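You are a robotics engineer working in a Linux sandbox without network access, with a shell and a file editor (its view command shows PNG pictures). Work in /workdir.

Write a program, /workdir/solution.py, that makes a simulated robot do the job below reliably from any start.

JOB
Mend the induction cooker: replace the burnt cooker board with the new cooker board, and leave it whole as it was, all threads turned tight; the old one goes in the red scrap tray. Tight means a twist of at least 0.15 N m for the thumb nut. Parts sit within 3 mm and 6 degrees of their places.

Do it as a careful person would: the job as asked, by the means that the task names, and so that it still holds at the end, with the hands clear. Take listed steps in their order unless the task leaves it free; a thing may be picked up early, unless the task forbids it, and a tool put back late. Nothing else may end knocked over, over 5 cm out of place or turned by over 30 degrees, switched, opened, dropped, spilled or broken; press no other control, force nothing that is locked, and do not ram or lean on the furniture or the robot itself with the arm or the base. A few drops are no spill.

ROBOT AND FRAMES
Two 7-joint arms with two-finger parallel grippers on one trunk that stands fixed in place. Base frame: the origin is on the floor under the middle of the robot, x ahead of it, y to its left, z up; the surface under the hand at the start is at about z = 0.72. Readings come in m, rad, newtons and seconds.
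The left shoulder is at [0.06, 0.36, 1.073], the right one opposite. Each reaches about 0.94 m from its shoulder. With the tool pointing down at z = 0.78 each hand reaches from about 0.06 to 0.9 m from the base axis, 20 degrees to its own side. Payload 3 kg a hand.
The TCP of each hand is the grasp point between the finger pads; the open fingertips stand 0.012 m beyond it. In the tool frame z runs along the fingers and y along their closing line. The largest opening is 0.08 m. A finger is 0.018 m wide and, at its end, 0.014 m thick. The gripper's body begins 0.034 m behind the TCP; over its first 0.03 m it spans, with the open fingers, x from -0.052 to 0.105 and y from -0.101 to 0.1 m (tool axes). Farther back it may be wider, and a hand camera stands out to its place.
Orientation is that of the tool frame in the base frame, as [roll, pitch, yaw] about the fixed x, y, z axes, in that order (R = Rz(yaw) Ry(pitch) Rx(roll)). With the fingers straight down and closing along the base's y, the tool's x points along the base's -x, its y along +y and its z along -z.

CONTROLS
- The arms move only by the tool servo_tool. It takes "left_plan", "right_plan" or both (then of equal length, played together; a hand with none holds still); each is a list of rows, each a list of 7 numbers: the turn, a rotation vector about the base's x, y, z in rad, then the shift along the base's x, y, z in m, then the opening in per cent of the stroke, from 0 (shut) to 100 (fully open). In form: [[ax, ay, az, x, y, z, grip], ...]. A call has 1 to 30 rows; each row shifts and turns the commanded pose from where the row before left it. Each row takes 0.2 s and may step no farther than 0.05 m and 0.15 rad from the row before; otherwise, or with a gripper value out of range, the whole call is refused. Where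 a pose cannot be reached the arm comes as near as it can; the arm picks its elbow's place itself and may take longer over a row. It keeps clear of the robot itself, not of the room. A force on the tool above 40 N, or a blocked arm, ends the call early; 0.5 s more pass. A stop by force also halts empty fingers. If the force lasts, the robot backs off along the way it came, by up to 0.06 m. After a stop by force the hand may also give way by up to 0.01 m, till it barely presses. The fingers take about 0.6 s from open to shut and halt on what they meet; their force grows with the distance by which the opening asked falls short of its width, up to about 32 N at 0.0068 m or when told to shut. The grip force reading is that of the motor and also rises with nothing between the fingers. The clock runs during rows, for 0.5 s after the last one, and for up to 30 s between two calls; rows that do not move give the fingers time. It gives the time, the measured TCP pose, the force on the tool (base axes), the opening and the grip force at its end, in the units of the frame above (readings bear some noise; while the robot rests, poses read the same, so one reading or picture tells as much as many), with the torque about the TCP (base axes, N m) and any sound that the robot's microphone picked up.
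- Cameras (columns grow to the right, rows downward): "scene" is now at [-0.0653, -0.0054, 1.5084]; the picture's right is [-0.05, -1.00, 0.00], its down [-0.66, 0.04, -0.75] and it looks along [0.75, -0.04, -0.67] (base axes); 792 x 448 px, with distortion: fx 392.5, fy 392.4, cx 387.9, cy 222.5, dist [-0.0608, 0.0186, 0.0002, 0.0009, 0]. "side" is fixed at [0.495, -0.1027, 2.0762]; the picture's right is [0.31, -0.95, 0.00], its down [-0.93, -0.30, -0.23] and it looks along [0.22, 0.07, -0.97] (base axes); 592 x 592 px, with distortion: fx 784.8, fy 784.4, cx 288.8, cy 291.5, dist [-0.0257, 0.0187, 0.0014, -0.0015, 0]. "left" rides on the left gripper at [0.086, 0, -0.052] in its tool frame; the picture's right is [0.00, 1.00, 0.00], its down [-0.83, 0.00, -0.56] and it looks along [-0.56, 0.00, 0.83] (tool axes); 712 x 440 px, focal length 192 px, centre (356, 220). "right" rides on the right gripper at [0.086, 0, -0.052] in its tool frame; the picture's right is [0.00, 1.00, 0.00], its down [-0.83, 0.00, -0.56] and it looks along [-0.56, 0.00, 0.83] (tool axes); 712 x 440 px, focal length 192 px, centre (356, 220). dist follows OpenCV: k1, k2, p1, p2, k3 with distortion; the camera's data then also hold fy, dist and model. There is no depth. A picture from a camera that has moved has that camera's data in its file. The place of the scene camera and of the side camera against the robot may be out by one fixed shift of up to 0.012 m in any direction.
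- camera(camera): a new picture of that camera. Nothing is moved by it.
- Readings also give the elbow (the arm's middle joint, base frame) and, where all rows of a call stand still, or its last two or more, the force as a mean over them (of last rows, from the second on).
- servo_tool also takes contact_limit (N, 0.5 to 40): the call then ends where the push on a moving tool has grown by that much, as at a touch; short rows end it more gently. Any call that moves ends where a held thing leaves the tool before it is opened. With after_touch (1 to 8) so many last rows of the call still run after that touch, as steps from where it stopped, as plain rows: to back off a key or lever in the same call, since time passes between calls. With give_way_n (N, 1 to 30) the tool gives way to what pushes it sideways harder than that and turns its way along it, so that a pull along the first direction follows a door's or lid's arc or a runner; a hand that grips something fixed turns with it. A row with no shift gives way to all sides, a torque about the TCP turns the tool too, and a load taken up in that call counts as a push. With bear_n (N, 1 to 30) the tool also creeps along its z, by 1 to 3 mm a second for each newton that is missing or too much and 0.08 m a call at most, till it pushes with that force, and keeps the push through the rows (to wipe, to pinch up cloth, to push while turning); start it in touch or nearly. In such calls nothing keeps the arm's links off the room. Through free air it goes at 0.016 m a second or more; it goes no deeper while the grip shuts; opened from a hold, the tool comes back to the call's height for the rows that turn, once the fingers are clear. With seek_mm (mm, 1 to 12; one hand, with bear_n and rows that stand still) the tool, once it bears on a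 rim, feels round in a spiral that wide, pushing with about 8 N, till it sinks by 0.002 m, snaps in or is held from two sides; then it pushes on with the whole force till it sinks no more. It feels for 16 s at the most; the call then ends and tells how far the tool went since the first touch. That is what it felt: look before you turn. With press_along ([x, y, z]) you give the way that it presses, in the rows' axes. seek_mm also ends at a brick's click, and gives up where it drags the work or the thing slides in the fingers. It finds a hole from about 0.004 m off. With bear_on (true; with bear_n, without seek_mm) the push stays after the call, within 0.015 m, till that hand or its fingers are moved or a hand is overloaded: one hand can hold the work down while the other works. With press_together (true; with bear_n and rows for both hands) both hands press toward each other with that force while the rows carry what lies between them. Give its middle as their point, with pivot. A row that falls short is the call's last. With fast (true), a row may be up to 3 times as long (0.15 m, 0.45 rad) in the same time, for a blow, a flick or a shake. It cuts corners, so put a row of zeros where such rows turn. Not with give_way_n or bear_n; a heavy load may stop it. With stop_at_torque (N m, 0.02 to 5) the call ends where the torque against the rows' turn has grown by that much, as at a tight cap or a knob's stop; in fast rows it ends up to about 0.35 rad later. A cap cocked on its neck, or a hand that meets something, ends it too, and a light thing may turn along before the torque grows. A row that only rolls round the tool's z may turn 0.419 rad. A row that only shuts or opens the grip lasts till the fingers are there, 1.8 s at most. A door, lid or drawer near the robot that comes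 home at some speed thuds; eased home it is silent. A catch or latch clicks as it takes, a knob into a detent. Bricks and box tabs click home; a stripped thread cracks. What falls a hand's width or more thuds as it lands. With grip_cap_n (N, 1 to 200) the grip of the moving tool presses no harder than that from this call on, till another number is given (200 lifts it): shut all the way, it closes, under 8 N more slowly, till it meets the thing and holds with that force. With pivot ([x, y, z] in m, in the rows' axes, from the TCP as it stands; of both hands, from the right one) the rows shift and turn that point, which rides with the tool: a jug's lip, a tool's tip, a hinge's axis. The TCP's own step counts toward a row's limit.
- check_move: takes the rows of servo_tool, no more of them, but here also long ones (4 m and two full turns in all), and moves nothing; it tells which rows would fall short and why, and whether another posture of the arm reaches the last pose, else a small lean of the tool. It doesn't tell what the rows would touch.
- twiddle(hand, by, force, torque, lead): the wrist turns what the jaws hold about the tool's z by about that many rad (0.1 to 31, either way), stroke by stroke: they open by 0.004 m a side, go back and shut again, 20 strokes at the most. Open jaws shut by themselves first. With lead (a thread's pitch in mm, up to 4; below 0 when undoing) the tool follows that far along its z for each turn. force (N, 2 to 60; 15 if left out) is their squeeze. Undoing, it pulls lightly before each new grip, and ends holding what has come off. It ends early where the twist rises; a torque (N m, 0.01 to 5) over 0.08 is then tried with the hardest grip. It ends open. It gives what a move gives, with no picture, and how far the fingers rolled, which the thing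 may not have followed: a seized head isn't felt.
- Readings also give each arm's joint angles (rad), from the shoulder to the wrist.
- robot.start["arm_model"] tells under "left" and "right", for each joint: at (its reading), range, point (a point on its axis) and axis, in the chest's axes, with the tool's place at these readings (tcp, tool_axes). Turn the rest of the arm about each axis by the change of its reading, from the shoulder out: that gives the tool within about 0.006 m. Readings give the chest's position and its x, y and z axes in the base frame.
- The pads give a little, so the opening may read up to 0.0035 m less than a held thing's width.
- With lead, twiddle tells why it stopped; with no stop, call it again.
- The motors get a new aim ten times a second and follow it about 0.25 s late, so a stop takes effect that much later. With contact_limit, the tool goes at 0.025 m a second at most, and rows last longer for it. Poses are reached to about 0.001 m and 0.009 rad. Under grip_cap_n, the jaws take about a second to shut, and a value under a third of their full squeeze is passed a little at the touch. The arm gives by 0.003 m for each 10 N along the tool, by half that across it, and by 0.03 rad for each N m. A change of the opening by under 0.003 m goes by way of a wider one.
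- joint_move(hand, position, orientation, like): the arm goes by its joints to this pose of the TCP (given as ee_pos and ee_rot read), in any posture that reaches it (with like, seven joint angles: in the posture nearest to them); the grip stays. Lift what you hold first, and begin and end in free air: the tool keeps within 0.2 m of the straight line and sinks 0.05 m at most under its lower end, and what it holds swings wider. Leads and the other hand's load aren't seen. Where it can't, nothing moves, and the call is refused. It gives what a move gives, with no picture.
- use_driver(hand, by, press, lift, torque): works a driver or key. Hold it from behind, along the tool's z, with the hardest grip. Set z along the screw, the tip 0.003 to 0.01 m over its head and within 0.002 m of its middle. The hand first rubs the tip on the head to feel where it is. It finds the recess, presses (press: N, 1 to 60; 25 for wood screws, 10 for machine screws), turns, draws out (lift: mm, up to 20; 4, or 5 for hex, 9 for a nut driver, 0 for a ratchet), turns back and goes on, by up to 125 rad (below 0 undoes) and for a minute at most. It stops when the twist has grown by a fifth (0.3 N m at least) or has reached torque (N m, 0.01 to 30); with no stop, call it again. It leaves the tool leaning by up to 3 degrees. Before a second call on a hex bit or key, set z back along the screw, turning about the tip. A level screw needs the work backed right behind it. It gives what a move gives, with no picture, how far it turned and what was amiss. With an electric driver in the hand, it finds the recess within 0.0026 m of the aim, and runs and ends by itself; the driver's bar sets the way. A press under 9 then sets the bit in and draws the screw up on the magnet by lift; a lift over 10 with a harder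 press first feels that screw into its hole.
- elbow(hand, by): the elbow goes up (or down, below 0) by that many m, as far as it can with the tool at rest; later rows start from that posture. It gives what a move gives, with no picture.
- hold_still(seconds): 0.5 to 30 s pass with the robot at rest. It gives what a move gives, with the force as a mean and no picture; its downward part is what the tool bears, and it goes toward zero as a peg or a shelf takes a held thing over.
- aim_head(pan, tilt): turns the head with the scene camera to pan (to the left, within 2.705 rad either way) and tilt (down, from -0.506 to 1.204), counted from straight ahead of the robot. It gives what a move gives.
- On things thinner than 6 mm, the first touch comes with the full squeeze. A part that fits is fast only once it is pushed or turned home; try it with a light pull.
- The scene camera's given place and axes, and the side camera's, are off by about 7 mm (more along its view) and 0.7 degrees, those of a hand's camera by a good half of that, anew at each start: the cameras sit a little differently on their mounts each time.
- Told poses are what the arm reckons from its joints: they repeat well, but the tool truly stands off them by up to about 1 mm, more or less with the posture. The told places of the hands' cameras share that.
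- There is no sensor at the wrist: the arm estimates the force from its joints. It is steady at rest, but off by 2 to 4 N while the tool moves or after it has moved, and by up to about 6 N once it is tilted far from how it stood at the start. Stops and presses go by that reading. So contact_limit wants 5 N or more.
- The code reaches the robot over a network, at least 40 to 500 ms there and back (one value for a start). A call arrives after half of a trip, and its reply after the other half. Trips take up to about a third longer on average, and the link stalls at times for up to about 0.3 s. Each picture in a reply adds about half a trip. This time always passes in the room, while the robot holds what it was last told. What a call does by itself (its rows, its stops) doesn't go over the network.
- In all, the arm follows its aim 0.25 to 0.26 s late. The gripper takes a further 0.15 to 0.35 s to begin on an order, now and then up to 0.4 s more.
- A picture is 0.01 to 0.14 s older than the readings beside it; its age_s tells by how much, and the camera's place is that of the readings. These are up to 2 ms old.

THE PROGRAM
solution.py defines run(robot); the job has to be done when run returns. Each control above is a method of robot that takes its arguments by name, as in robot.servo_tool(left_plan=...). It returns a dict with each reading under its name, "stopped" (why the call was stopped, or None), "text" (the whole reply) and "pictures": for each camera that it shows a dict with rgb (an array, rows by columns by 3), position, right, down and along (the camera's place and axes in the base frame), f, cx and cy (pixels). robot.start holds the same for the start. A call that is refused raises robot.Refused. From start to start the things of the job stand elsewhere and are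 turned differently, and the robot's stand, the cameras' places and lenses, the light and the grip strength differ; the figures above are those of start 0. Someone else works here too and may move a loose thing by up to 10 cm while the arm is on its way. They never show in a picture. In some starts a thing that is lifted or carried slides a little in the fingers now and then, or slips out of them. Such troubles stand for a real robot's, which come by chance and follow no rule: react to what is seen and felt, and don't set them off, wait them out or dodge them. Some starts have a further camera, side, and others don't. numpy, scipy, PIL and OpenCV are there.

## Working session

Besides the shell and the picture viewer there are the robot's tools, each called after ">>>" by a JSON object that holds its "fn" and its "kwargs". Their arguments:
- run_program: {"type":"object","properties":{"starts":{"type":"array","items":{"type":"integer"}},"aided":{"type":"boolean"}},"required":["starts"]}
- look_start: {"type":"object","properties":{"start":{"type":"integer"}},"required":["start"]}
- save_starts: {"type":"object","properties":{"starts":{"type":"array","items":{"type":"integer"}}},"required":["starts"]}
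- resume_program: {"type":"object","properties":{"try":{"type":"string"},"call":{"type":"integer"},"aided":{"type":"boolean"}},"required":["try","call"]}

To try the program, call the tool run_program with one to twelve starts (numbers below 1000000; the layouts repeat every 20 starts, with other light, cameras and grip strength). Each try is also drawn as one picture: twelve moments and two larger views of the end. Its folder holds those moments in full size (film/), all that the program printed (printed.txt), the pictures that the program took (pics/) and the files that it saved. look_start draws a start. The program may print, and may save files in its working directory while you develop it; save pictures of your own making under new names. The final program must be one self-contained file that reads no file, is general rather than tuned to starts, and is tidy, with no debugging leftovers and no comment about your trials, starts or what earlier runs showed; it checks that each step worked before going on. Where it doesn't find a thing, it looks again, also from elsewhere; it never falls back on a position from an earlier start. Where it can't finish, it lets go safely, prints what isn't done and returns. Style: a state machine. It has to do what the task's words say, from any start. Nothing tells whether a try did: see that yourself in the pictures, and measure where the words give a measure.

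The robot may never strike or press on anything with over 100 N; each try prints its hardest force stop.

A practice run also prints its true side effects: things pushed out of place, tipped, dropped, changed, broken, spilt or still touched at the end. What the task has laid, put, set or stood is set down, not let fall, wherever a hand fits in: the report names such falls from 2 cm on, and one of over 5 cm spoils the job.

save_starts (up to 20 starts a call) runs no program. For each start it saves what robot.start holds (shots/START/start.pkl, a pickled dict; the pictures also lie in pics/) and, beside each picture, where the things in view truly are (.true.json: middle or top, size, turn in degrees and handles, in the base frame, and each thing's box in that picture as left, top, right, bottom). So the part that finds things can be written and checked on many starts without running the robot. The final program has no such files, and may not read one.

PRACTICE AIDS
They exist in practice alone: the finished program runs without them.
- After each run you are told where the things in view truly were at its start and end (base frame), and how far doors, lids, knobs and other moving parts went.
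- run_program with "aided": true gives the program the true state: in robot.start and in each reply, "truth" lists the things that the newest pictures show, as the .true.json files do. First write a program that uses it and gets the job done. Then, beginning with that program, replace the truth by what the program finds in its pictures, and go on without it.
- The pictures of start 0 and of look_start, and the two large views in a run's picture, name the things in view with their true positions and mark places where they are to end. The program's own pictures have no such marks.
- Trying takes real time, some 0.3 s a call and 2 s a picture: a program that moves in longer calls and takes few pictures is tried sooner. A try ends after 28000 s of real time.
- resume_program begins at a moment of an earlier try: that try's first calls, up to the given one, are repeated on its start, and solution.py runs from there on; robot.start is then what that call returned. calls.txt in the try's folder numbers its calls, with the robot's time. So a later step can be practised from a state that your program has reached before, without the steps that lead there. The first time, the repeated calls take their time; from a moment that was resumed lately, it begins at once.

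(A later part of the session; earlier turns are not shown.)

```bash
cd /workdir; wc -l src/*.py dev/dbg.py; cat dev/mk.sh; cat src/a_geometry.py src/b_shape.py src/c_parts.py
```

```text
   80 src/a_geometry.py
   74 src/b_shape.py
  109 src/c_parts.py
  171 src/d_vision.py
   97 src/e_part.py
  129 src/f_arm.py
  557 src/g_job.py
   50 dev/dbg.py
 1267 total
#!/bin/bash
cd /workdir; cat src/*.py > dev/clean.py
if [ "$1" = clean ]; then cp dev/clean.py solution.py; else cat dev/clean.py dev/dbg.py $1 > solution.py; fi
python -m py_compile solution.py && wc -l solution.py
import math
from contextlib import suppress
from dataclasses import dataclass
from enum import Enum
from typing import Callable

import cv2
import numpy as np
from scipy.spatial.transform import Rotation

MM = 0.001
UP = np.array([0.0, 0.0, 1.0])
FINGERS_DOWN = np.diag([-1.0, 1.0, -1.0])


# ---------------------------------------------------------------- geometry

def rotation(vector):
    return cv2.Rodrigues(np.asarray(vector, float))[0]


def rotation_vector(matrix):
    return Rotation.from_matrix(matrix).as_rotvec()


def wrap(angle):
    return (angle + math.pi) % math.tau - math.pi


def frame(axes, origin):
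    pose = np.eye(4)
    pose[:3, :3], pose[:3, 3] = axes, origin
    return pose


def level(x, y, z, yaw=0.0):
    return frame(rotation(UP * yaw), (x, y, z))


def nudge(step):
    """The pose of a shift (first three numbers) and a turn (last three)."""
    return frame(rotation(step[3:6]), step[:3])


def inverse(pose):
    return frame(pose[:3, :3].T, -pose[:3, :3].T @ pose[:3, 3])


def carry(pose, points):
    return np.asarray(points, float) @ pose[:3, :3].T + pose[:3, 3]


def heading(pose):
    return math.atan2(pose[1, 0] - pose[0, 1], pose[0, 0] + pose[1, 1])


def tilt(pose):
    return math.acos(min(1.0, pose[2, 2]))


def raised(pose, height):
    return level(0, 0, height) @ pose


def pose_of(aim):
    """The tool pose of an aim: x, y, z, a yaw that is not wrapped, and a lean about x and y."""
    return frame(rotation((aim[4], aim[5], 0)) @ rotation(UP * aim[3]) @ FINGERS_DOWN, aim[:3])


def aim_of(pose, near_yaw):
    axis = np.cross(-UP, pose[:3, 2])
    lean = axis / np.sinc(math.asin(min(1.0, np.linalg.norm(axis))) / math.pi)
    yaw = heading(rotation(-lean) @ pose[:3, :3] @ FINGERS_DOWN)
    return np.r_[pose[:3, 3], near_yaw + wrap(yaw - near_yaw), lean[:2]]


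def gap(a, b):
    """Distance between two points, seen from above."""
    return math.hypot(a[0] - b[0], a[1] - b[1])


# ------------------------------------------------------------- part shapes

BRIGHT = np.array([0.33, 0.34, 0.33])
DARK = -BRIGHT
YELLOW = np.array([0.5, 0.5, -1.0])
GREEN = np.array([-0.6, 1.0, -0.4])
RED = np.array([1.0, -0.6, -0.4])
COPPER = np.array([1.0, 0.0, -1.0])
BROWN = np.array([-0.5, 0.9, -1.0])


class Shape:
    """The edges by which a part is recognised and the blocks that can hide them.

    Sizes are given in mm. An edge's colour is what its inner side has more of.
    """

    def __init__(self):
        self.edges = np.zeros((0, 15))
        self.boxes, self.cylinders = [], []

    def add(self, points, along, outward, colour, drop=0.0):
        """Edge points; where the face below them is in view, the edge lies `drop` lower."""
        points = np.asarray(points, float) * MM
        columns = (points, points - UP * drop * MM, along, outward, colour)
        self.edges = np.vstack([self.edges, np.hstack([np.broadcast_to(c, points.shape) for c in columns])])

    def line(self, start, end, outward, colour, drop=0.0, step=4.0):
        start, span = np.array(start, float), np.subtract(end, start)
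        length = np.linalg.norm(span)
        count = max(1, round(length / step))
        self.add(start + np.outer(np.arange(count) + 0.5, span / count), span / length, outward, colour, drop)

    def circle(self, x, y, z, radius, colour, drop=0.0, step=4.0, arc=(0, 360), hole=False):
        count = max(2, round(radius * math.radians(arc[1] - arc[0]) / step))
        angles = np.radians(arc[0] + (np.arange(count) + 0.5) * (arc[1] - arc[0]) / count)
        radial = np.column_stack([np.cos(angles), np.sin(angles), np.zeros(count)])
        self.add((x, y, z) + radius * radial, np.cross(UP, radial), -radial if hole else radial, colour, drop)

    def rectangle(self, xs, ys, z, colour, drop=0.0, step=4.0, corner=1.0):
        for x, y, sign in zip(xs, ys, (-1, 1)):
            self.line((x, ys[0] + corner, z), (x, ys[1] - corner, z), (sign, 0, 0), colour, drop, step)
            self.line((xs[0] + corner, y, z), (xs[1] - corner, y, z), (0, sign, 0), colour, drop, step)

    def box(self, xs, ys, zs):
        self.boxes.append(np.array([xs, ys, zs], float).T * MM)

    def cylinder(self, x, y, radius, zs):
        self.cylinders.append(np.array([x, y, radius, *zs], float) * MM)

    def include(self, other, offset):
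        """Takes in another shape that stands `offset` metres from this one's origin."""
        self.edges = np.vstack([self.edges, other.edges + np.r_[offset, offset, np.zeros(9)]])
        self.boxes += [box + offset for box in other.boxes]
        self.cylinders += [cylinder + np.r_[offset[:2], 0, offset[2], offset[2]] for cylinder in other.cylinders]

    def hides(self, points, eye):
        """Which of the points, in the part's frame, are behind one of its blocks."""
        ray = eye - points
        ray = np.where(np.abs(ray) < 1e-9, 1e-9, ray)
        nearest = 1.5 * MM / np.linalg.norm(ray, axis=1)
        hidden = np.zeros(len(points), bool)
        for box in self.boxes:
            spans = (box[:, None] - points) / ray
            hidden |= np.maximum(spans.min(0).max(1), nearest) < np.minimum(spans.max(0).min(1), 1.0)
        for x, y, radius, *zs in self.cylinders:
            spans = (np.array(zs)[:, None] - points[:, 2]) / ray[:, 2]
            enter, leave = np.maximum(spans.min(0), nearest), np.minimum(spans.max(0), 1.0)
            offset, flat = (x, y) - points[:, :2], ray[:, :2]
            closest = np.clip((offset * flat).sum(1) / (flat * flat).sum(1), enter, leave)
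            hidden |= (enter < leave) & (np.linalg.norm(offset - closest[:, None] * flat, axis=1) < radius)
        return hidden


# All parts have x away from the robot and z up when they are in their places.
STUDS = np.array([(63.2, -79, 0), (-82.1, 0, 0), (63.2, 79, 0)]) * MM
STUD_TOP = 51 * MM
NUT_SEATS = STUDS + UP * 44 * MM
COIL_SEAT = np.array([12, 0, 38]) * MM
BOARD_SEAT = np.array([70, 0, 10]) * MM
COOKER_HALF = np.array([135, 120]) * MM
FRONT_WALL = np.array([-133.5, 0, 0]) * MM


def cooker_shape():
    shape = Shape()
    shape.rectangle((-135.3, 135.3), (-120.3, 120.3), 30, BRIGHT, step=8, corner=20)
    shape.rectangle((-132.2, 132.2), (-117.1, 117.1), 30, DARK, step=8, corner=17)
    for sign in (-1, 1):
        shape.box(sorted((sign * 132.6, sign * 134.6)), (-110, 110), (0, 29.5))
        shape.box((-125, 125), sorted((sign * 117.6, sign * 119.6)), (0, 29.5))
    shape.circle(-45.1, 60.1, 25.6, 40, DARK, drop=18.6, step=5)  # fan
    shape.circle(-45.1, 60.1, 25.1, 11.1, BRIGHT)
    shape.cylinder(-45.1, 60.1, 39, (7, 24.5))
    for y in -36.1 - 7.01 * np.arange(10):  # vent slots
        for sign in (-1, 1):
            shape.line((-45.1 + 25 * sign, y - 1, 7.1), (-45.1 + 25 * sign, y + 1, 7.1), (sign, 0, 0), DARK)
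            shape.line((-66, y + 1.45 * sign, 7.1), (-24, y + 1.45 * sign, 7.1), (0, sign, 0), DARK, step=20)
    shape.rectangle((-126, -104.4), (-94.9, 94.9), 15.5, YELLOW, step=7)  # control strip
    shape.rectangle((-122.9, -109.5), (-18, 18), 21.3, DARK, drop=5.8)
    shape.box((-122.4, -110), (-17.5, 17.5), (15, 20.8))
    for x, y, _ in STUDS / MM:
        shape.cylinder(x, y, 7, (0, 38))
    return shape


def coil_shape():
    shape = Shape()
    shape.circle(0, 0, 7.2, 72.8, COPPER, step=8)
    shape.circle(0, 0, 4, 76.9, DARK, drop=2.7, step=8)
    for angle in np.radians(range(30, 360, 60)):  # spokes
        along, across = rotation(UP * angle).T[:2]
        for sign in (-1, 1):
            start = sign * 1.7 * across + 8.7 * UP
            shape.line(start + 24 * along, start + 68 * along, sign * across, -COPPER, drop=1.5, step=6)
    for x, y, _ in (STUDS - COIL_SEAT) / MM:  # lugs
        angle = math.atan2(y, x)
        along, across = rotation(UP * angle).T[:2]
        shape.circle(x, y, 6.2, 11, DARK, drop=5.3, step=2, arc=math.degrees(angle) + np.array([-120, 120]))
        shape.cylinder(x, y, 10.4, (1.5, 5.7))
        for sign in (-1, 1):
            start = sign * 8.6 * across + 6.2 * UP
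            shape.line(start + 78 * along, start + 86 * along, sign * across, DARK, drop=5.3, step=3)
    for radius, top in ((76, 3.5), (72, 6.7), (13, 21)):
        shape.cylinder(0, 0, radius, (1.8, top))
    return shape


def nut_shape():
    shape = Shape()
    shape.circle(0, 0, 15, 11.2, YELLOW, drop=9.7, step=2.5)
    shape.circle(0, 0, 15, 3.1, DARK, step=1)
    shape.cylinder(0, 0, 10.5, (5.8, 14.5))
    return shape


def board_shape(colour):
    shape = Shape()
    shape.rectangle((-50.3, 50.3), (-65.4, 65.4), 1.7, colour, corner=2)
    for x, y in ((22, -56.2), (-41.1, 56.2)):
        shape.circle(x, y, 1.7, 2.7, colour, step=2, hole=True)
    for x in 4.78 * np.arange(-4, 5):  # fins of the heat sink
        for sign in (-1, 1):
            shape.line((x + 1.1 * sign, -24, 24.2), (x + 1.1 * sign, 24, 24.2), (sign, 0, 0), BRIGHT, step=24)
            shape.line((x - 0.5, 25.4 * sign, 24.2), (x + 0.5, 25.4 * sign, 24.2), (0, sign, 0), BRIGHT)
    shape.box((-20, 20), (-26, 26), (0, 23.7))
    for xs, ys, top, tint in (((-31.2, -5.3), (-58.6, -45.9), 17.7, COPPER), ((10.6, 38.7), (43.1, 56.9), 22.5, DARK)):
        shape.rectangle(xs, ys, top, tint, drop=top - 1.7, step=3)  # block capacitors
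        shape.box(np.add(xs, (0.5, -0.5)), np.add(ys, (0.5, -0.5)), (0, top - 0.5))
    for x, y, radius, top in ((41, -35, 3, 28), (41, 35, 3, 28), (-12, 51, 11, 9), (-40, -37, 4, 12), (-40, -48, 4, 12)):
        shape.cylinder(x, y, radius, (0, top))
    return shape


def tray_shape():
    shape = Shape()
    shape.rectangle((-80, 80), (-100, 100), 22, RED, corner=15)
    for sign in (-1, 1):
        shape.box(sorted((sign * 77, sign * 79)), (-90, 90), (0, 21))
        shape.box((-70, 70), sorted((sign * 97, sign * 99)), (0, 21))
    return shape


def whole_shape():
    """The cooker with its coil and nuts in place."""
    shape = cooker_shape()
    shape.include(coil_shape(), COIL_SEAT)
    for seat in NUT_SEATS:
        shape.include(nut_shape(), seat)
    return shape


def hand_blocks(opening):
    """Corners of the convex blocks that cover the gripper, in the tool frame."""
    blocks = [[(x, y, z) for x in (-50, 25) for y in (-100, 100) for z in (-60, -37)]]
    for sign in (-1, 1):
        inner = opening / 2 / MM
        blocks.append([(x, sign * (inner + y), z) for x in (-8.5, 8.5) for y in (0.5, 14) for z in (-6, 10)])
        blocks.append([(x, sign * (inner + y), z) for x in (-9, 10)
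                       for y, z in ((9, -5), (14, -5), (16, -38), (31, -38), (31, -27))])
    return [np.array(block) * MM for block in blocks]
```

```bash
cd /workdir; cat src/d_vision.py src/e_part.py
```

```text
# ------------------------------------------------------------------ vision

CELL = 2 * MM
GRID = np.dstack(np.meshgrid(np.arange(0.4, 1.06, CELL), np.arange(-0.75, 0.75, CELL), indexing="ij"))


class View:
    """A picture with the pose of its camera and, for a hand camera, of the tool."""

    def __init__(self, picture, mount=np.eye(4), camera_in_tool=None, opening=0.0):
        axes = np.column_stack([picture[name] for name in ("right", "down", "along")])
        self.told = frame(Rotation.from_matrix(axes).as_matrix(), picture["position"])
        self.pose = self.told @ mount
        self.focal = np.array([picture["f"], picture.get("fy", picture["f"])], float)
        self.centre = np.array([picture["cx"], picture["cy"]], float)
        rgb = np.asarray(picture["rgb"], np.float32)
        if any(picture.get("dist", ())):
            lens = np.column_stack([np.diag([*self.focal, 0])[:, :2], [*self.centre, 1]])
            rgb = cv2.undistort(rgb, lens, np.array(picture["dist"], float))
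        self.rgb = cv2.GaussianBlur(rgb, (0, 0), 0.6)
        self.clear = np.zeros(rgb.shape[:2], np.uint8)
        self.clear[4:-4, 4:-4] = 1
        self.opening = opening
        self.tool = None if camera_in_tool is None else self.told @ inverse(camera_in_tool)
        if self.tool is not None:
            for corners in hand_blocks(opening):
                outline = cv2.convexHull(np.int32(self.project(carry(self.tool, corners))))
                cv2.fillConvexPoly(self.clear, outline, 0)
                cv2.polylines(self.clear, [outline], True, 0, 5)

    def pixels(self, local):
        return self.centre + self.focal * local[..., :2] / np.maximum(local[..., 2:], 0.005)

    def project(self, points):
        return self.pixels(carry(inverse(self.pose), points))

    def on_plane(self, pixels, z):
        pixels = np.asarray(pixels, float)
        rays = np.concatenate([(pixels - self.centre) / self.focal, np.ones_like(pixels[..., :1])], -1)
        rays = rays @ self.pose[:3, :3].T
        return self.pose[:3, 3] + rays * (z - self.pose[2, 3]) / np.minimum(rays[..., 2:], -0.02)

    def colours(self, pixels, image=None):
        """Interpolated values at a two-dimensional array of pixel places."""
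        image = self.rgb if image is None else image
        return cv2.remap(image, np.float32(pixels), None, cv2.INTER_LINEAR)

    def shows(self, pixels):
        limit = np.array(self.clear.shape[::-1]) - 1
        index = np.clip(np.rint(pixels), 0, limit).astype(int)
        return self.clear[index[..., 1], index[..., 0]] > 0

    def from_above(self, z):
        """The colours at the points of GRID on a level plane, and which of them are in view."""
        points = np.dstack([GRID, np.full(GRID.shape[:2], z)])
        pixels = self.project(points)
        return self.colours(pixels), self.shows(pixels) & ((points - self.pose[:3, 3]) @ self.pose[:3, 2] > 0.02)

    def patches(self, has_colour, z, area):
        """Middles of the patches of a colour, those nearest to the given area first."""
        colours, shown = self.from_above(z)
        mask = np.uint8(has_colour(*np.moveaxis(colours + 4.0, 2, 0)) & shown)
        mask = cv2.morphologyEx(mask, cv2.MORPH_CLOSE, np.ones((3, 3), np.uint8))
        _, _, stats, middles = cv2.connectedComponentsWithStats(mask)
        misfits = np.abs(np.log(stats[1:, cv2.CC_STAT_AREA] * CELL ** 2 / area))
        return [GRID[0, 0] + CELL * middles[1 + i, ::-1] for i in np.argsort(misfits) if misfits[i] < 1.8]

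    def edges(self, shape, pose, others=()):
        """The visible edge points of a part, with their pixels, outward normals and colours."""
        eye = carry(inverse(pose), self.pose[:3, 3])
        top, foot, along, outward, colour = np.split(shape.edges, 5, axis=1)
        points = np.where(((eye - top) * outward).sum(1, keepdims=True) > 0, foot, top)
        world = carry(pose, points)
        pixels = self.project(world)
        tangent = self.project(carry(pose, points + 0.2 * MM * along)) - pixels
        normal = tangent[:, ::-1] * (1, -1) / (np.linalg.norm(tangent, axis=1, keepdims=True) + 1e-9)
        aside = self.project(carry(pose, points + 0.2 * MM * outward)) - pixels
        normal *= np.sign((normal * aside).sum(1, keepdims=True))
        seen = ~shape.hides(points, eye) & ((world - self.pose[:3, 3]) @ self.pose[:3, 2] > 0.015)
        seen &= self.shows(pixels)
        for other, other_pose in others:
            back = inverse(other_pose)
            seen &= ~other.hides(carry(back, world), carry(back, self.pose[:3, 3]))
        return points[seen], pixels[seen], normal[seen], colour[seen]

    def match(self, shape, pose, reach, others=()):
        """Where each visible edge point is found along its normal, within `reach` pixels."""
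        points, pixels, normal, colour = self.edges(shape, pose, others)
        if not len(points):
            return points, pixels, normal, np.zeros(0)
        steps = np.arange(-reach - 1.5, reach + 1.6, 0.5)
        profile = self.colours(pixels[:, None] + steps[:, None] * normal[:, None])
        value = np.einsum("nsc,nc->ns", profile, colour)
        slope = value[:, :-4] - value[:, 4:]
        contrast = (slope / (profile[:, 2:-2].mean(2) + 25.0))[:, 1:-1]
        before, middle, after = slope[:, :-2], slope[:, 1:-1], slope[:, 2:]
        offsets = steps[3:-3]
        merit = np.sqrt(np.clip(contrast, 0, 0.6)) * np.exp(-0.5 * (offsets / reach) ** 2)
        best = np.argmax(merit * (middle >= before) * (middle > after), axis=1)
        pick = np.arange(len(best)), best
        bend = np.minimum(before[pick] - 2 * middle[pick] + after[pick], -1e-6)
        offset = offsets[best] + 0.25 * np.clip((before[pick] - after[pick]) / bend, -1, 1)
        is_peak = (middle[pick] >= before[pick]) & (middle[pick] > after[pick])
        weight = is_peak * np.clip((contrast[pick] - 0.03) / 0.12, 0, 1)
        return points, pixels + offset[:, None] * normal, normal, weight


def adjust(place, spread, reaches):
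    """Finds the parameters for which shapes agree best with the edges in their views.

    place(parameters) lists (view, camera pose, shape, part pose, other parts);
    spread is how far each parameter may be from zero. Returns the parameters and, for
    each entry, how many edge points were in view and how many of them agree.
    """
    spread = np.asarray(spread, float)
    free = np.flatnonzero(spread)
    values = np.zeros(len(spread))

    def misses(trial):
        return np.concatenate([((view.pixels(carry(inverse(camera) @ pose, points)) - found) * normal).sum(1)
                               for (view, camera, _, pose, _), (points, found, normal, _)
                               in zip(place(trial), matches)])

    for reach in reaches:
        matches = []
        for view, camera, shape, pose, others in place(values):
            view.pose = camera
            matches.append(view.match(shape, pose, reach, others))
        strength = np.concatenate([match[3] for match in matches])
        miss = misses(values)
        slopes = np.column_stack([(misses(values + 1e-5 * row) - miss) / 1e-5 for row in np.eye(len(values))[free]])
        step = np.zeros(len(free))
        for _ in range(6):
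            weight = strength / (1 + ((miss + slopes @ step) / (0.3 * reach)) ** 2) ** 1.5
            system = slopes.T @ (slopes * weight[:, None]) + np.diag(spread[free] ** -2)
            step = -np.linalg.solve(system, slopes.T @ (weight * miss) + values[free] / spread[free] ** 2)
        values[free] += step
    agree = strength * (np.abs(misses(values)) < 0.9)
    ends = np.cumsum([len(match[3]) for match in matches])[:-1]
    return values, np.array([(len(part), part.sum()) for part in np.split(agree, ends)])


def refine(views, shape, pose, spread, others=(), reaches=(5, 4, 3, 2, 2, 1.5)):
    """The pose of a part near the given one, and the share of its edges that bear it out."""
    def place(step):
        return [(view, view.pose, shape, pose @ nudge(step), others) for view in views]

    step, counts = adjust(place, spread, reaches)
    seen, agree = counts.sum(0)
    return pose @ nudge(step), agree / max(seen, 0.15 * len(shape.edges))


def search(view, shape, poses, radius, step, others=()):
    """The poses, shifted by up to `radius` over the table, ranked by the contrast on their edges."""
    line = np.arange(-round(radius / step), round(radius / step) + 1) * step
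    shifts = np.array([(x, y, 0.0) for x in line for y in line])
    scale = view.focal[0] * step / np.linalg.norm(poses[0][:3, 3] - view.pose[:3, 3])
    soft = cv2.GaussianBlur(view.rgb, (0, 0), max(0.5, 0.5 * scale))
    ranked = []
    for pose in poses:
        points, _, normal, colour = view.edges(shape, pose, others)
        if len(points) < 0.1 * len(shape.edges):
            continue
        pixels = view.project(carry(pose, points) + shifts[:, None])
        inner, outer = (view.colours(pixels + side * max(1.0, scale) * normal, soft) for side in (-1, 1))
        contrast = np.einsum("pnc,nc->pn", inner - outer, colour) / ((inner + outer).mean(2) / 2 + 25.0)
        score = (np.clip(contrast, -0.1, 0.3) * view.shows(pixels)).mean(1)
        ranked.append((score.max(), frame(pose[:3, :3], pose[:3, 3] + shifts[score.argmax()])))
    return [pose for _, pose in sorted(ranked, key=lambda entry: -entry[0])]


# ------------------------------------------------------------------- parts

TABLE = 0.72
ON_TABLE = np.array([10 * MM, 10 * MM, 0.5 * MM, 0.002, 0.002, 0.1])  # how far a pose may be off
ANY_WAY = np.array([10 * MM, 10 * MM, 10 * MM, 0.1, 0.1, 0.1])
UPRIGHT = np.array([10 * MM, 10 * MM, 3 * MM, 0, 0, 0])
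LIKELY, SURE = 0.5, 0.72  # shares of a part's visible edges that are found


def is_copper(r, g, b):
    return (r > 1.5 * g) & (g > 1.15 * b)


def is_green(r, g, b):
    return (g > 1.25 * r) & (g > 1.25 * b)


def is_red(r, g, b):
    return (r > 1.65 * g) & (b > 0.87 * g)


def is_brass(r, g, b):
    return (r > 0.95 * g) & (r < 1.8 * g) & (g > 1.4 * b)


def is_grey(r, g, b):
    return (r > 0.9 * g) & (r < 1.15 * g) & (b < r)


@dataclass(eq=False)
class Part:
    """A thing of the job: how it looks, how it is held and where it was last seen."""

    name: str
    shape: Shape
    radius: float
    has_colour: Callable
    area: float  # of that colour, from above
    spread: np.ndarray
    look_alikes: tuple = ()  # turns after which it looks much the same
    grip_height: float = 0.0
    grip_width: float = 0.0
    grip_turns: tuple = (0.0,)
    pose: np.ndarray = None
    in_hand: np.ndarray = None

    @property
    def place(self):
        return self.pose[:3, 3]

    def hold(self, turn):
        """The pose of the gripping tool in the part's frame."""
        return pose_of((0, 0, self.grip_height, turn, 0, 0))

    def guesses(self, view, others, anywhere):
        """Groups of poses to try: the last one, those near it, then those at patches of its colour."""
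        turning = self.spread[5] > 0
        if self.pose is not None:
            yield [self.pose]
            near = [self.pose @ level(0, 0, 0, yaw) for yaw in ((-0.1, -0.05, 0, 0.05, 0.1) if turning else (0,))]
            yield search(view, self.shape, near, 12 * MM, 1.5 * MM, others)[:2]
        for z in (TABLE + 5 * MM, TABLE + 35 * MM) if anywhere else ():
            z = TABLE if self.spread is ON_TABLE else z
            for x, y in view.patches(self.has_colour, z + 12 * MM, self.area)[:8]:
                rough = [level(x, y, z)]
                if turning:
                    around = [level(x, y, z, yaw) for yaw in np.radians(range(-180, 180, 8))]
                    rough = search(view, self.shape, around, 48 * MM, 6 * MM, others)[:2]
                for pose in rough:
                    near = [pose @ level(0, 0, dz * self.spread[2], yaw)
                            for dz in (-0.6, 0.6) for yaw in ((-0.06, 0, 0.06) if turning else (0,))]
                    yield search(view, self.shape, near, 9 * MM, 1.5 * MM, others)[:2]

    def find(self, view, others=(), anywhere=True):
        """Takes the part's pose from a picture; tells whether it was recognised."""
        def best_of(best, guesses):
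            fits = [refine([view], self.shape, guess, self.spread, others) for guess in guesses]
            return max([best] + [fit for fit in fits if not self.is_taken(fit[0], others)], key=lambda fit: fit[1])

        best = None, 0.7 * LIKELY
        for tried, guesses in enumerate(self.guesses(view, others, anywhere)):
            best = best_of(best, guesses)
            if best[1] > SURE:
                break
        if best[0] is not None and (tried or self.pose is None):
            tilts = [(0, 0, 0, x, y, 0) for x, y in ((0.1, 0), (-0.1, 0), (0, 0.1), (0, -0.1))]
            best = best_of(best, [best[0] @ nudge(step) for step in tilts if self.spread is ANY_WAY])
            best = best_of(best, [best[0] @ level(0, 0, 0, yaw) for yaw in self.look_alikes if anywhere])
        if best[1] > LIKELY:
            self.pose = best[0]
        return best[1] > LIKELY

    def is_taken(self, pose, others):
        """Whether a twin of this part is known to be there."""
        return any(shape is self.shape and gap(pose[:3, 3], other[:3, 3]) < self.radius for shape, other in others)
```

```bash
cd /workdir; cat src/f_arm.py; cat dev/dbg.py
```

```text
# -------------------------------------------------------------------- arms

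HAND_CAMERA = frame(np.column_stack([(0, 1, 0), (-0.8269, 0, -0.5624), (-0.5624, 0, 0.8269)]), (0.0865, 0, -0.0517))
REACH = 0.785  # from above the shoulder, with the fingers straight down
WRIST_LENGTH = 0.207
FULL_OPENING = 0.08
EASY_TWIST = 2.1  # to either side of the wrist's easiest yaw
STROKE = 4.0
TRAVEL_Z = TABLE + 0.1


class Setback(Exception):
    """A step did not work as it should."""


class Arm:
    def __init__(self, robot, name):
        self.robot, self.name = robot, name
        self.side = 1 if name == "left" else -1
        self.shoulder = np.array([0.06, 0.36 * self.side])
        self.mount = np.eye(4)
        self.read(robot.start)
        self.aim, self.opening = self.measured, self.width

    def read(self, reply):
        def reading(name):
            return np.array(reply[f"{self.name}_{name}"], float)

        self.pose = frame(Rotation.from_euler("xyz", reading("ee_rot")).as_matrix(), reading("ee_pos"))
        self.measured = aim_of(self.pose, self.bearing(self.pose[:3, 3]) + self.side * reading("joint angles")[6])
        self.width = float(reading("gripper_width"))
        self.twist = reading("ft_torque")[2]

    def look(self):
        picture = self.robot.camera(camera=self.name)["pictures"][self.name]
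        return View(picture, self.mount, HAND_CAMERA, self.width)

    def bearing(self, point):
        return math.atan2(point[1] - self.shoulder[1], point[0] - self.shoulder[0])

    def within_reach(self, point):
        """The nearest place, seen from above, that the fingers reach straight down."""
        return self.shoulder + (point[:2] - self.shoulder) * min(1.0, REACH / gap(point, self.shoulder))

    def easy_yaw(self, point):
        return self.bearing(point) - 0.25 * self.side

    def stroke_yaws(self, point):
        """The clockwise and the anticlockwise end of a stroke of the wrist."""
        return self.bearing(point) - 0.6 * self.side + np.array([-0.5, 0.5]) * STROKE

    def aim_for(self, pose):
        """The aim for a tool pose, leaning outward as far as the reach demands."""
        aim = aim_of(pose, self.easy_yaw(pose[:3, 3]))
        bearing = self.bearing(aim)
        outward = np.array([math.sin(bearing), -math.cos(bearing)])
        needed = math.asin(np.clip((gap(aim, self.shoulder) - REACH - 5 * MM) / WRIST_LENGTH, -1, 0.6))
        aim[4:] += outward * max(0.0, needed - aim[4:] @ outward)
        return aim

    def strain(self, pose):
        return abs(self.aim_for(pose)[3] - self.easy_yaw(pose[:3, 3]))

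    def rows(self, aim=None, opening=None, pace=0.04, turn=0.14):
        """The rows that lead in a straight line from the last aim to this one."""
        start = self.aim
        self.aim = start if aim is None else np.array(aim, float)
        self.opening = self.opening if opening is None else min(opening, FULL_OPENING)
        change = self.aim - start
        count = math.ceil(max(np.linalg.norm(change[:3]) / pace,
                              (abs(change[3]) + np.linalg.norm(change[4:])) / turn, 0.5) - 1e-6)
        poses = [pose_of(start + change * k / count) for k in range(count + 1)]
        return [[*rotation_vector(b[:3, :3] @ a[:3, :3].T), *(change[:3] / count), 100 * self.opening / FULL_OPENING]
                for a, b in zip(poses, poses[1:])]

    def play(self, rows, **limits):
        """Tells whether one of the limits ended the move. Any other stop is a setback."""
        for first in range(0, len(rows), 30):
            plan = {f"{self.name}_plan": np.array(rows[first:first + 30]).tolist()}
            reply = self.robot.servo_tool(**plan, **limits)
            self.read(reply)
            if reply["stopped"]:
                self.aim = self.measured
                if "asked" not in reply["stopped"]:
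                    raise Setback(reply["stopped"].split(";")[0])
                return True
        if np.linalg.norm(self.aim[:3] - self.measured[:3]) > 10 * MM:
            self.aim = self.measured
            raise Setback(f"the {self.name} arm fell short of its aim")
        return False

    def changed(self, dz=0.0, yaw=None):
        """The present aim, higher by dz and, if given, with another yaw."""
        return np.r_[self.aim[:2], self.aim[2] + dz, self.aim[3] if yaw is None else yaw, self.aim[4:]]

    def rise(self, dz, pace=0.02, **limits):
        return self.play(self.rows(self.changed(dz), pace=pace), **limits)

    def set_jaws(self, opening):
        self.play(self.rows(opening=opening))

    def travel(self, aim, height=TRAVEL_Z, opening=None, pace=0.04):
        """Goes up to the height, over to the place and, if the aim is lower, down to it."""
        rows = self.rows(self.changed(height - self.aim[2]), pace=pace / 2) if self.aim[2] < height - MM else []
        rows += self.rows(np.r_[aim[:2], max(aim[2], height), aim[3:]], opening, pace)
        self.play(rows + (self.rows(aim, pace=pace / 2) if aim[2] < height else []))

    def hover(self, point, z, yaw=None, opening=None):
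        place = self.within_reach(point)
        self.travel(np.r_[place, z, self.bearing(place) if yaw is None else yaw, 0, 0], opening=opening)

    def park(self):
        aim = np.array([0.52, 0.38 * self.side, TABLE + 0.24, 0, 0, 0])
        if not np.allclose(aim, self.aim):
            self.travel(aim)

    def steered(self, view, pose):
        """The aim that takes the tool from where it was in the view to the pose."""
        return self.aim + aim_of(pose, self.aim[3]) - aim_of(view.tool, self.aim[3])

    def descend(self, aim):
        """A short move near things, which must not touch any."""
        if self.play(self.rows(aim, pace=3 * MM, turn=0.05), contact_limit=9):
            raise Setback("the hand met something on its way down")

    def touch_down(self, depth):
        return self.rise(-depth, pace=0.7 * MM, contact_limit=6)


# ===== dev instrumentation =====
import pickle as _pk, time as _tm, functools as _ft
_L={'t':0,'n':0,'truth':[],'views':[],'pic':None}
def _ps(P): return 'None' if P is None else '(%.1f %.1f %.1f y%.2f t%.2f)'%(*(P[:3,3]*1e3),math.degrees(heading(P)),math.degrees(tilt(P)))
_LOG=open('dbg.txt','w')
def _log(*a): print('%6.1f #%d'%(_L['t'],_L['n']),*a,file=_LOG,flush=True)
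class _R:
    def __init__(s,r): s.r=r; s.start=r.start; s.Refused=r.Refused
    def __getattr__(s,k):
        def f(**kw):
            r=getattr(s.r,k)(**kw); _L['n']+=1
            if 't' in r: _L['t']=r['t']
            if k=='camera': _L['truth']=r.get('truth',[]); _L['pic']=_L['n']
            else:
                h='left' if 'left_plan' in kw else 'right'
                ex=[l for l in r['text'].split('\n') if l and not l.startswith(('left','right','chest','head','t:'))]
                _log('   .',h[0],len(kw.get(h+'_plan',[])),[round(x*1e3,1) for x in r[h+'_ee_pos']],'F',r[h+'_force'],'Tz',r[h+'_ft_torque'][2],'w',r[h+'_gripper_width'],*[e[:150] for e in ex])
            return r
        return f
_TN={'cooker':'opened induction cooker','tray':'red scrap tray','coil':'heating coil','burnt board':'burnt cooker board','new board':'new cooker board','thumb nut':'thumb nut'}
def _truth(part):
    c=[t for t in _L['truth'] if t['name']==_TN[part.name]]
    if not c or part.pose is None: return ''
    t=min(c,key=lambda t:gap(t['centre'],part.place)); return 'true(%d %d %d y%d t%d)'%(t['centre'][0]*1e3+.5,math.floor(t['centre'][1]*1e3+.5),t['foot_top_z'][0]*1e3+.5,(t['yaw']+270)%360-180,t['tilt'])
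_find=Part.find
def _f(self,view,others=(),anywhere=True):
    t=_tm.time(); g=self.pose; ok=_find(self,view,others,anywhere)
    sh=refine([view],self.shape,self.pose,self.spread,others,(1.5,))[1] if self.pose is not None else 0
    _log('  find',self.name,ok,_ps(self.pose),'%.2f'%sh,_truth(self),'%.1fs'%(_tm.time()-t))
    _L['views'].append(dict(n=_L['pic'],part=self.name,mount=inverse(view.told)@view.pose,w=view.opening,guess=g,pose=self.pose,ok=ok,share=sh,anywhere=anywhere,others=[(_L['names'].get(id(s)),p) for s,p in others]))
    return ok
Part.find=_f
def _wrap(name):
    f=getattr(Job,name)
    def g(self,*a,**k):
        _log('>',name,*[getattr(x,'name','') for x in a]); r=f(self,*a,**k)
        if r is not None and not isinstance(r,View): _log('<',name,r,_truth(a[1]) if len(a)>1 and isinstance(a[1],Part) else '')
        if name=='calibrate': M=a[0].mount; _log('  mount',(M[:3,3]*1e3).round(1),(rotation_vector(M[:3,:3])*1e3).round(1))
        return r
    setattr(Job,name,g)
for _n in [s.name.lower() for s in State][:-1]+'calibrate free_spot pick line_up rest_height set_down insert is_seated centre_on comes_free holds_twist let_go'.split(): _wrap(_n)
_print=print
def print(*a,**k):
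    _print(*a,**k)
    if 'file' not in k: _log('!!!',*a); _print('   at t=%.0f call %d'%(_L['t'],_L['n']))
def run(robot):
    j=Job(_R(robot)); _L['names']={id(p.shape):p.name for p in j.parts}
    try: j.run()
    finally: _pk.dump(_L['views'],open('views.pkl','wb'))
```

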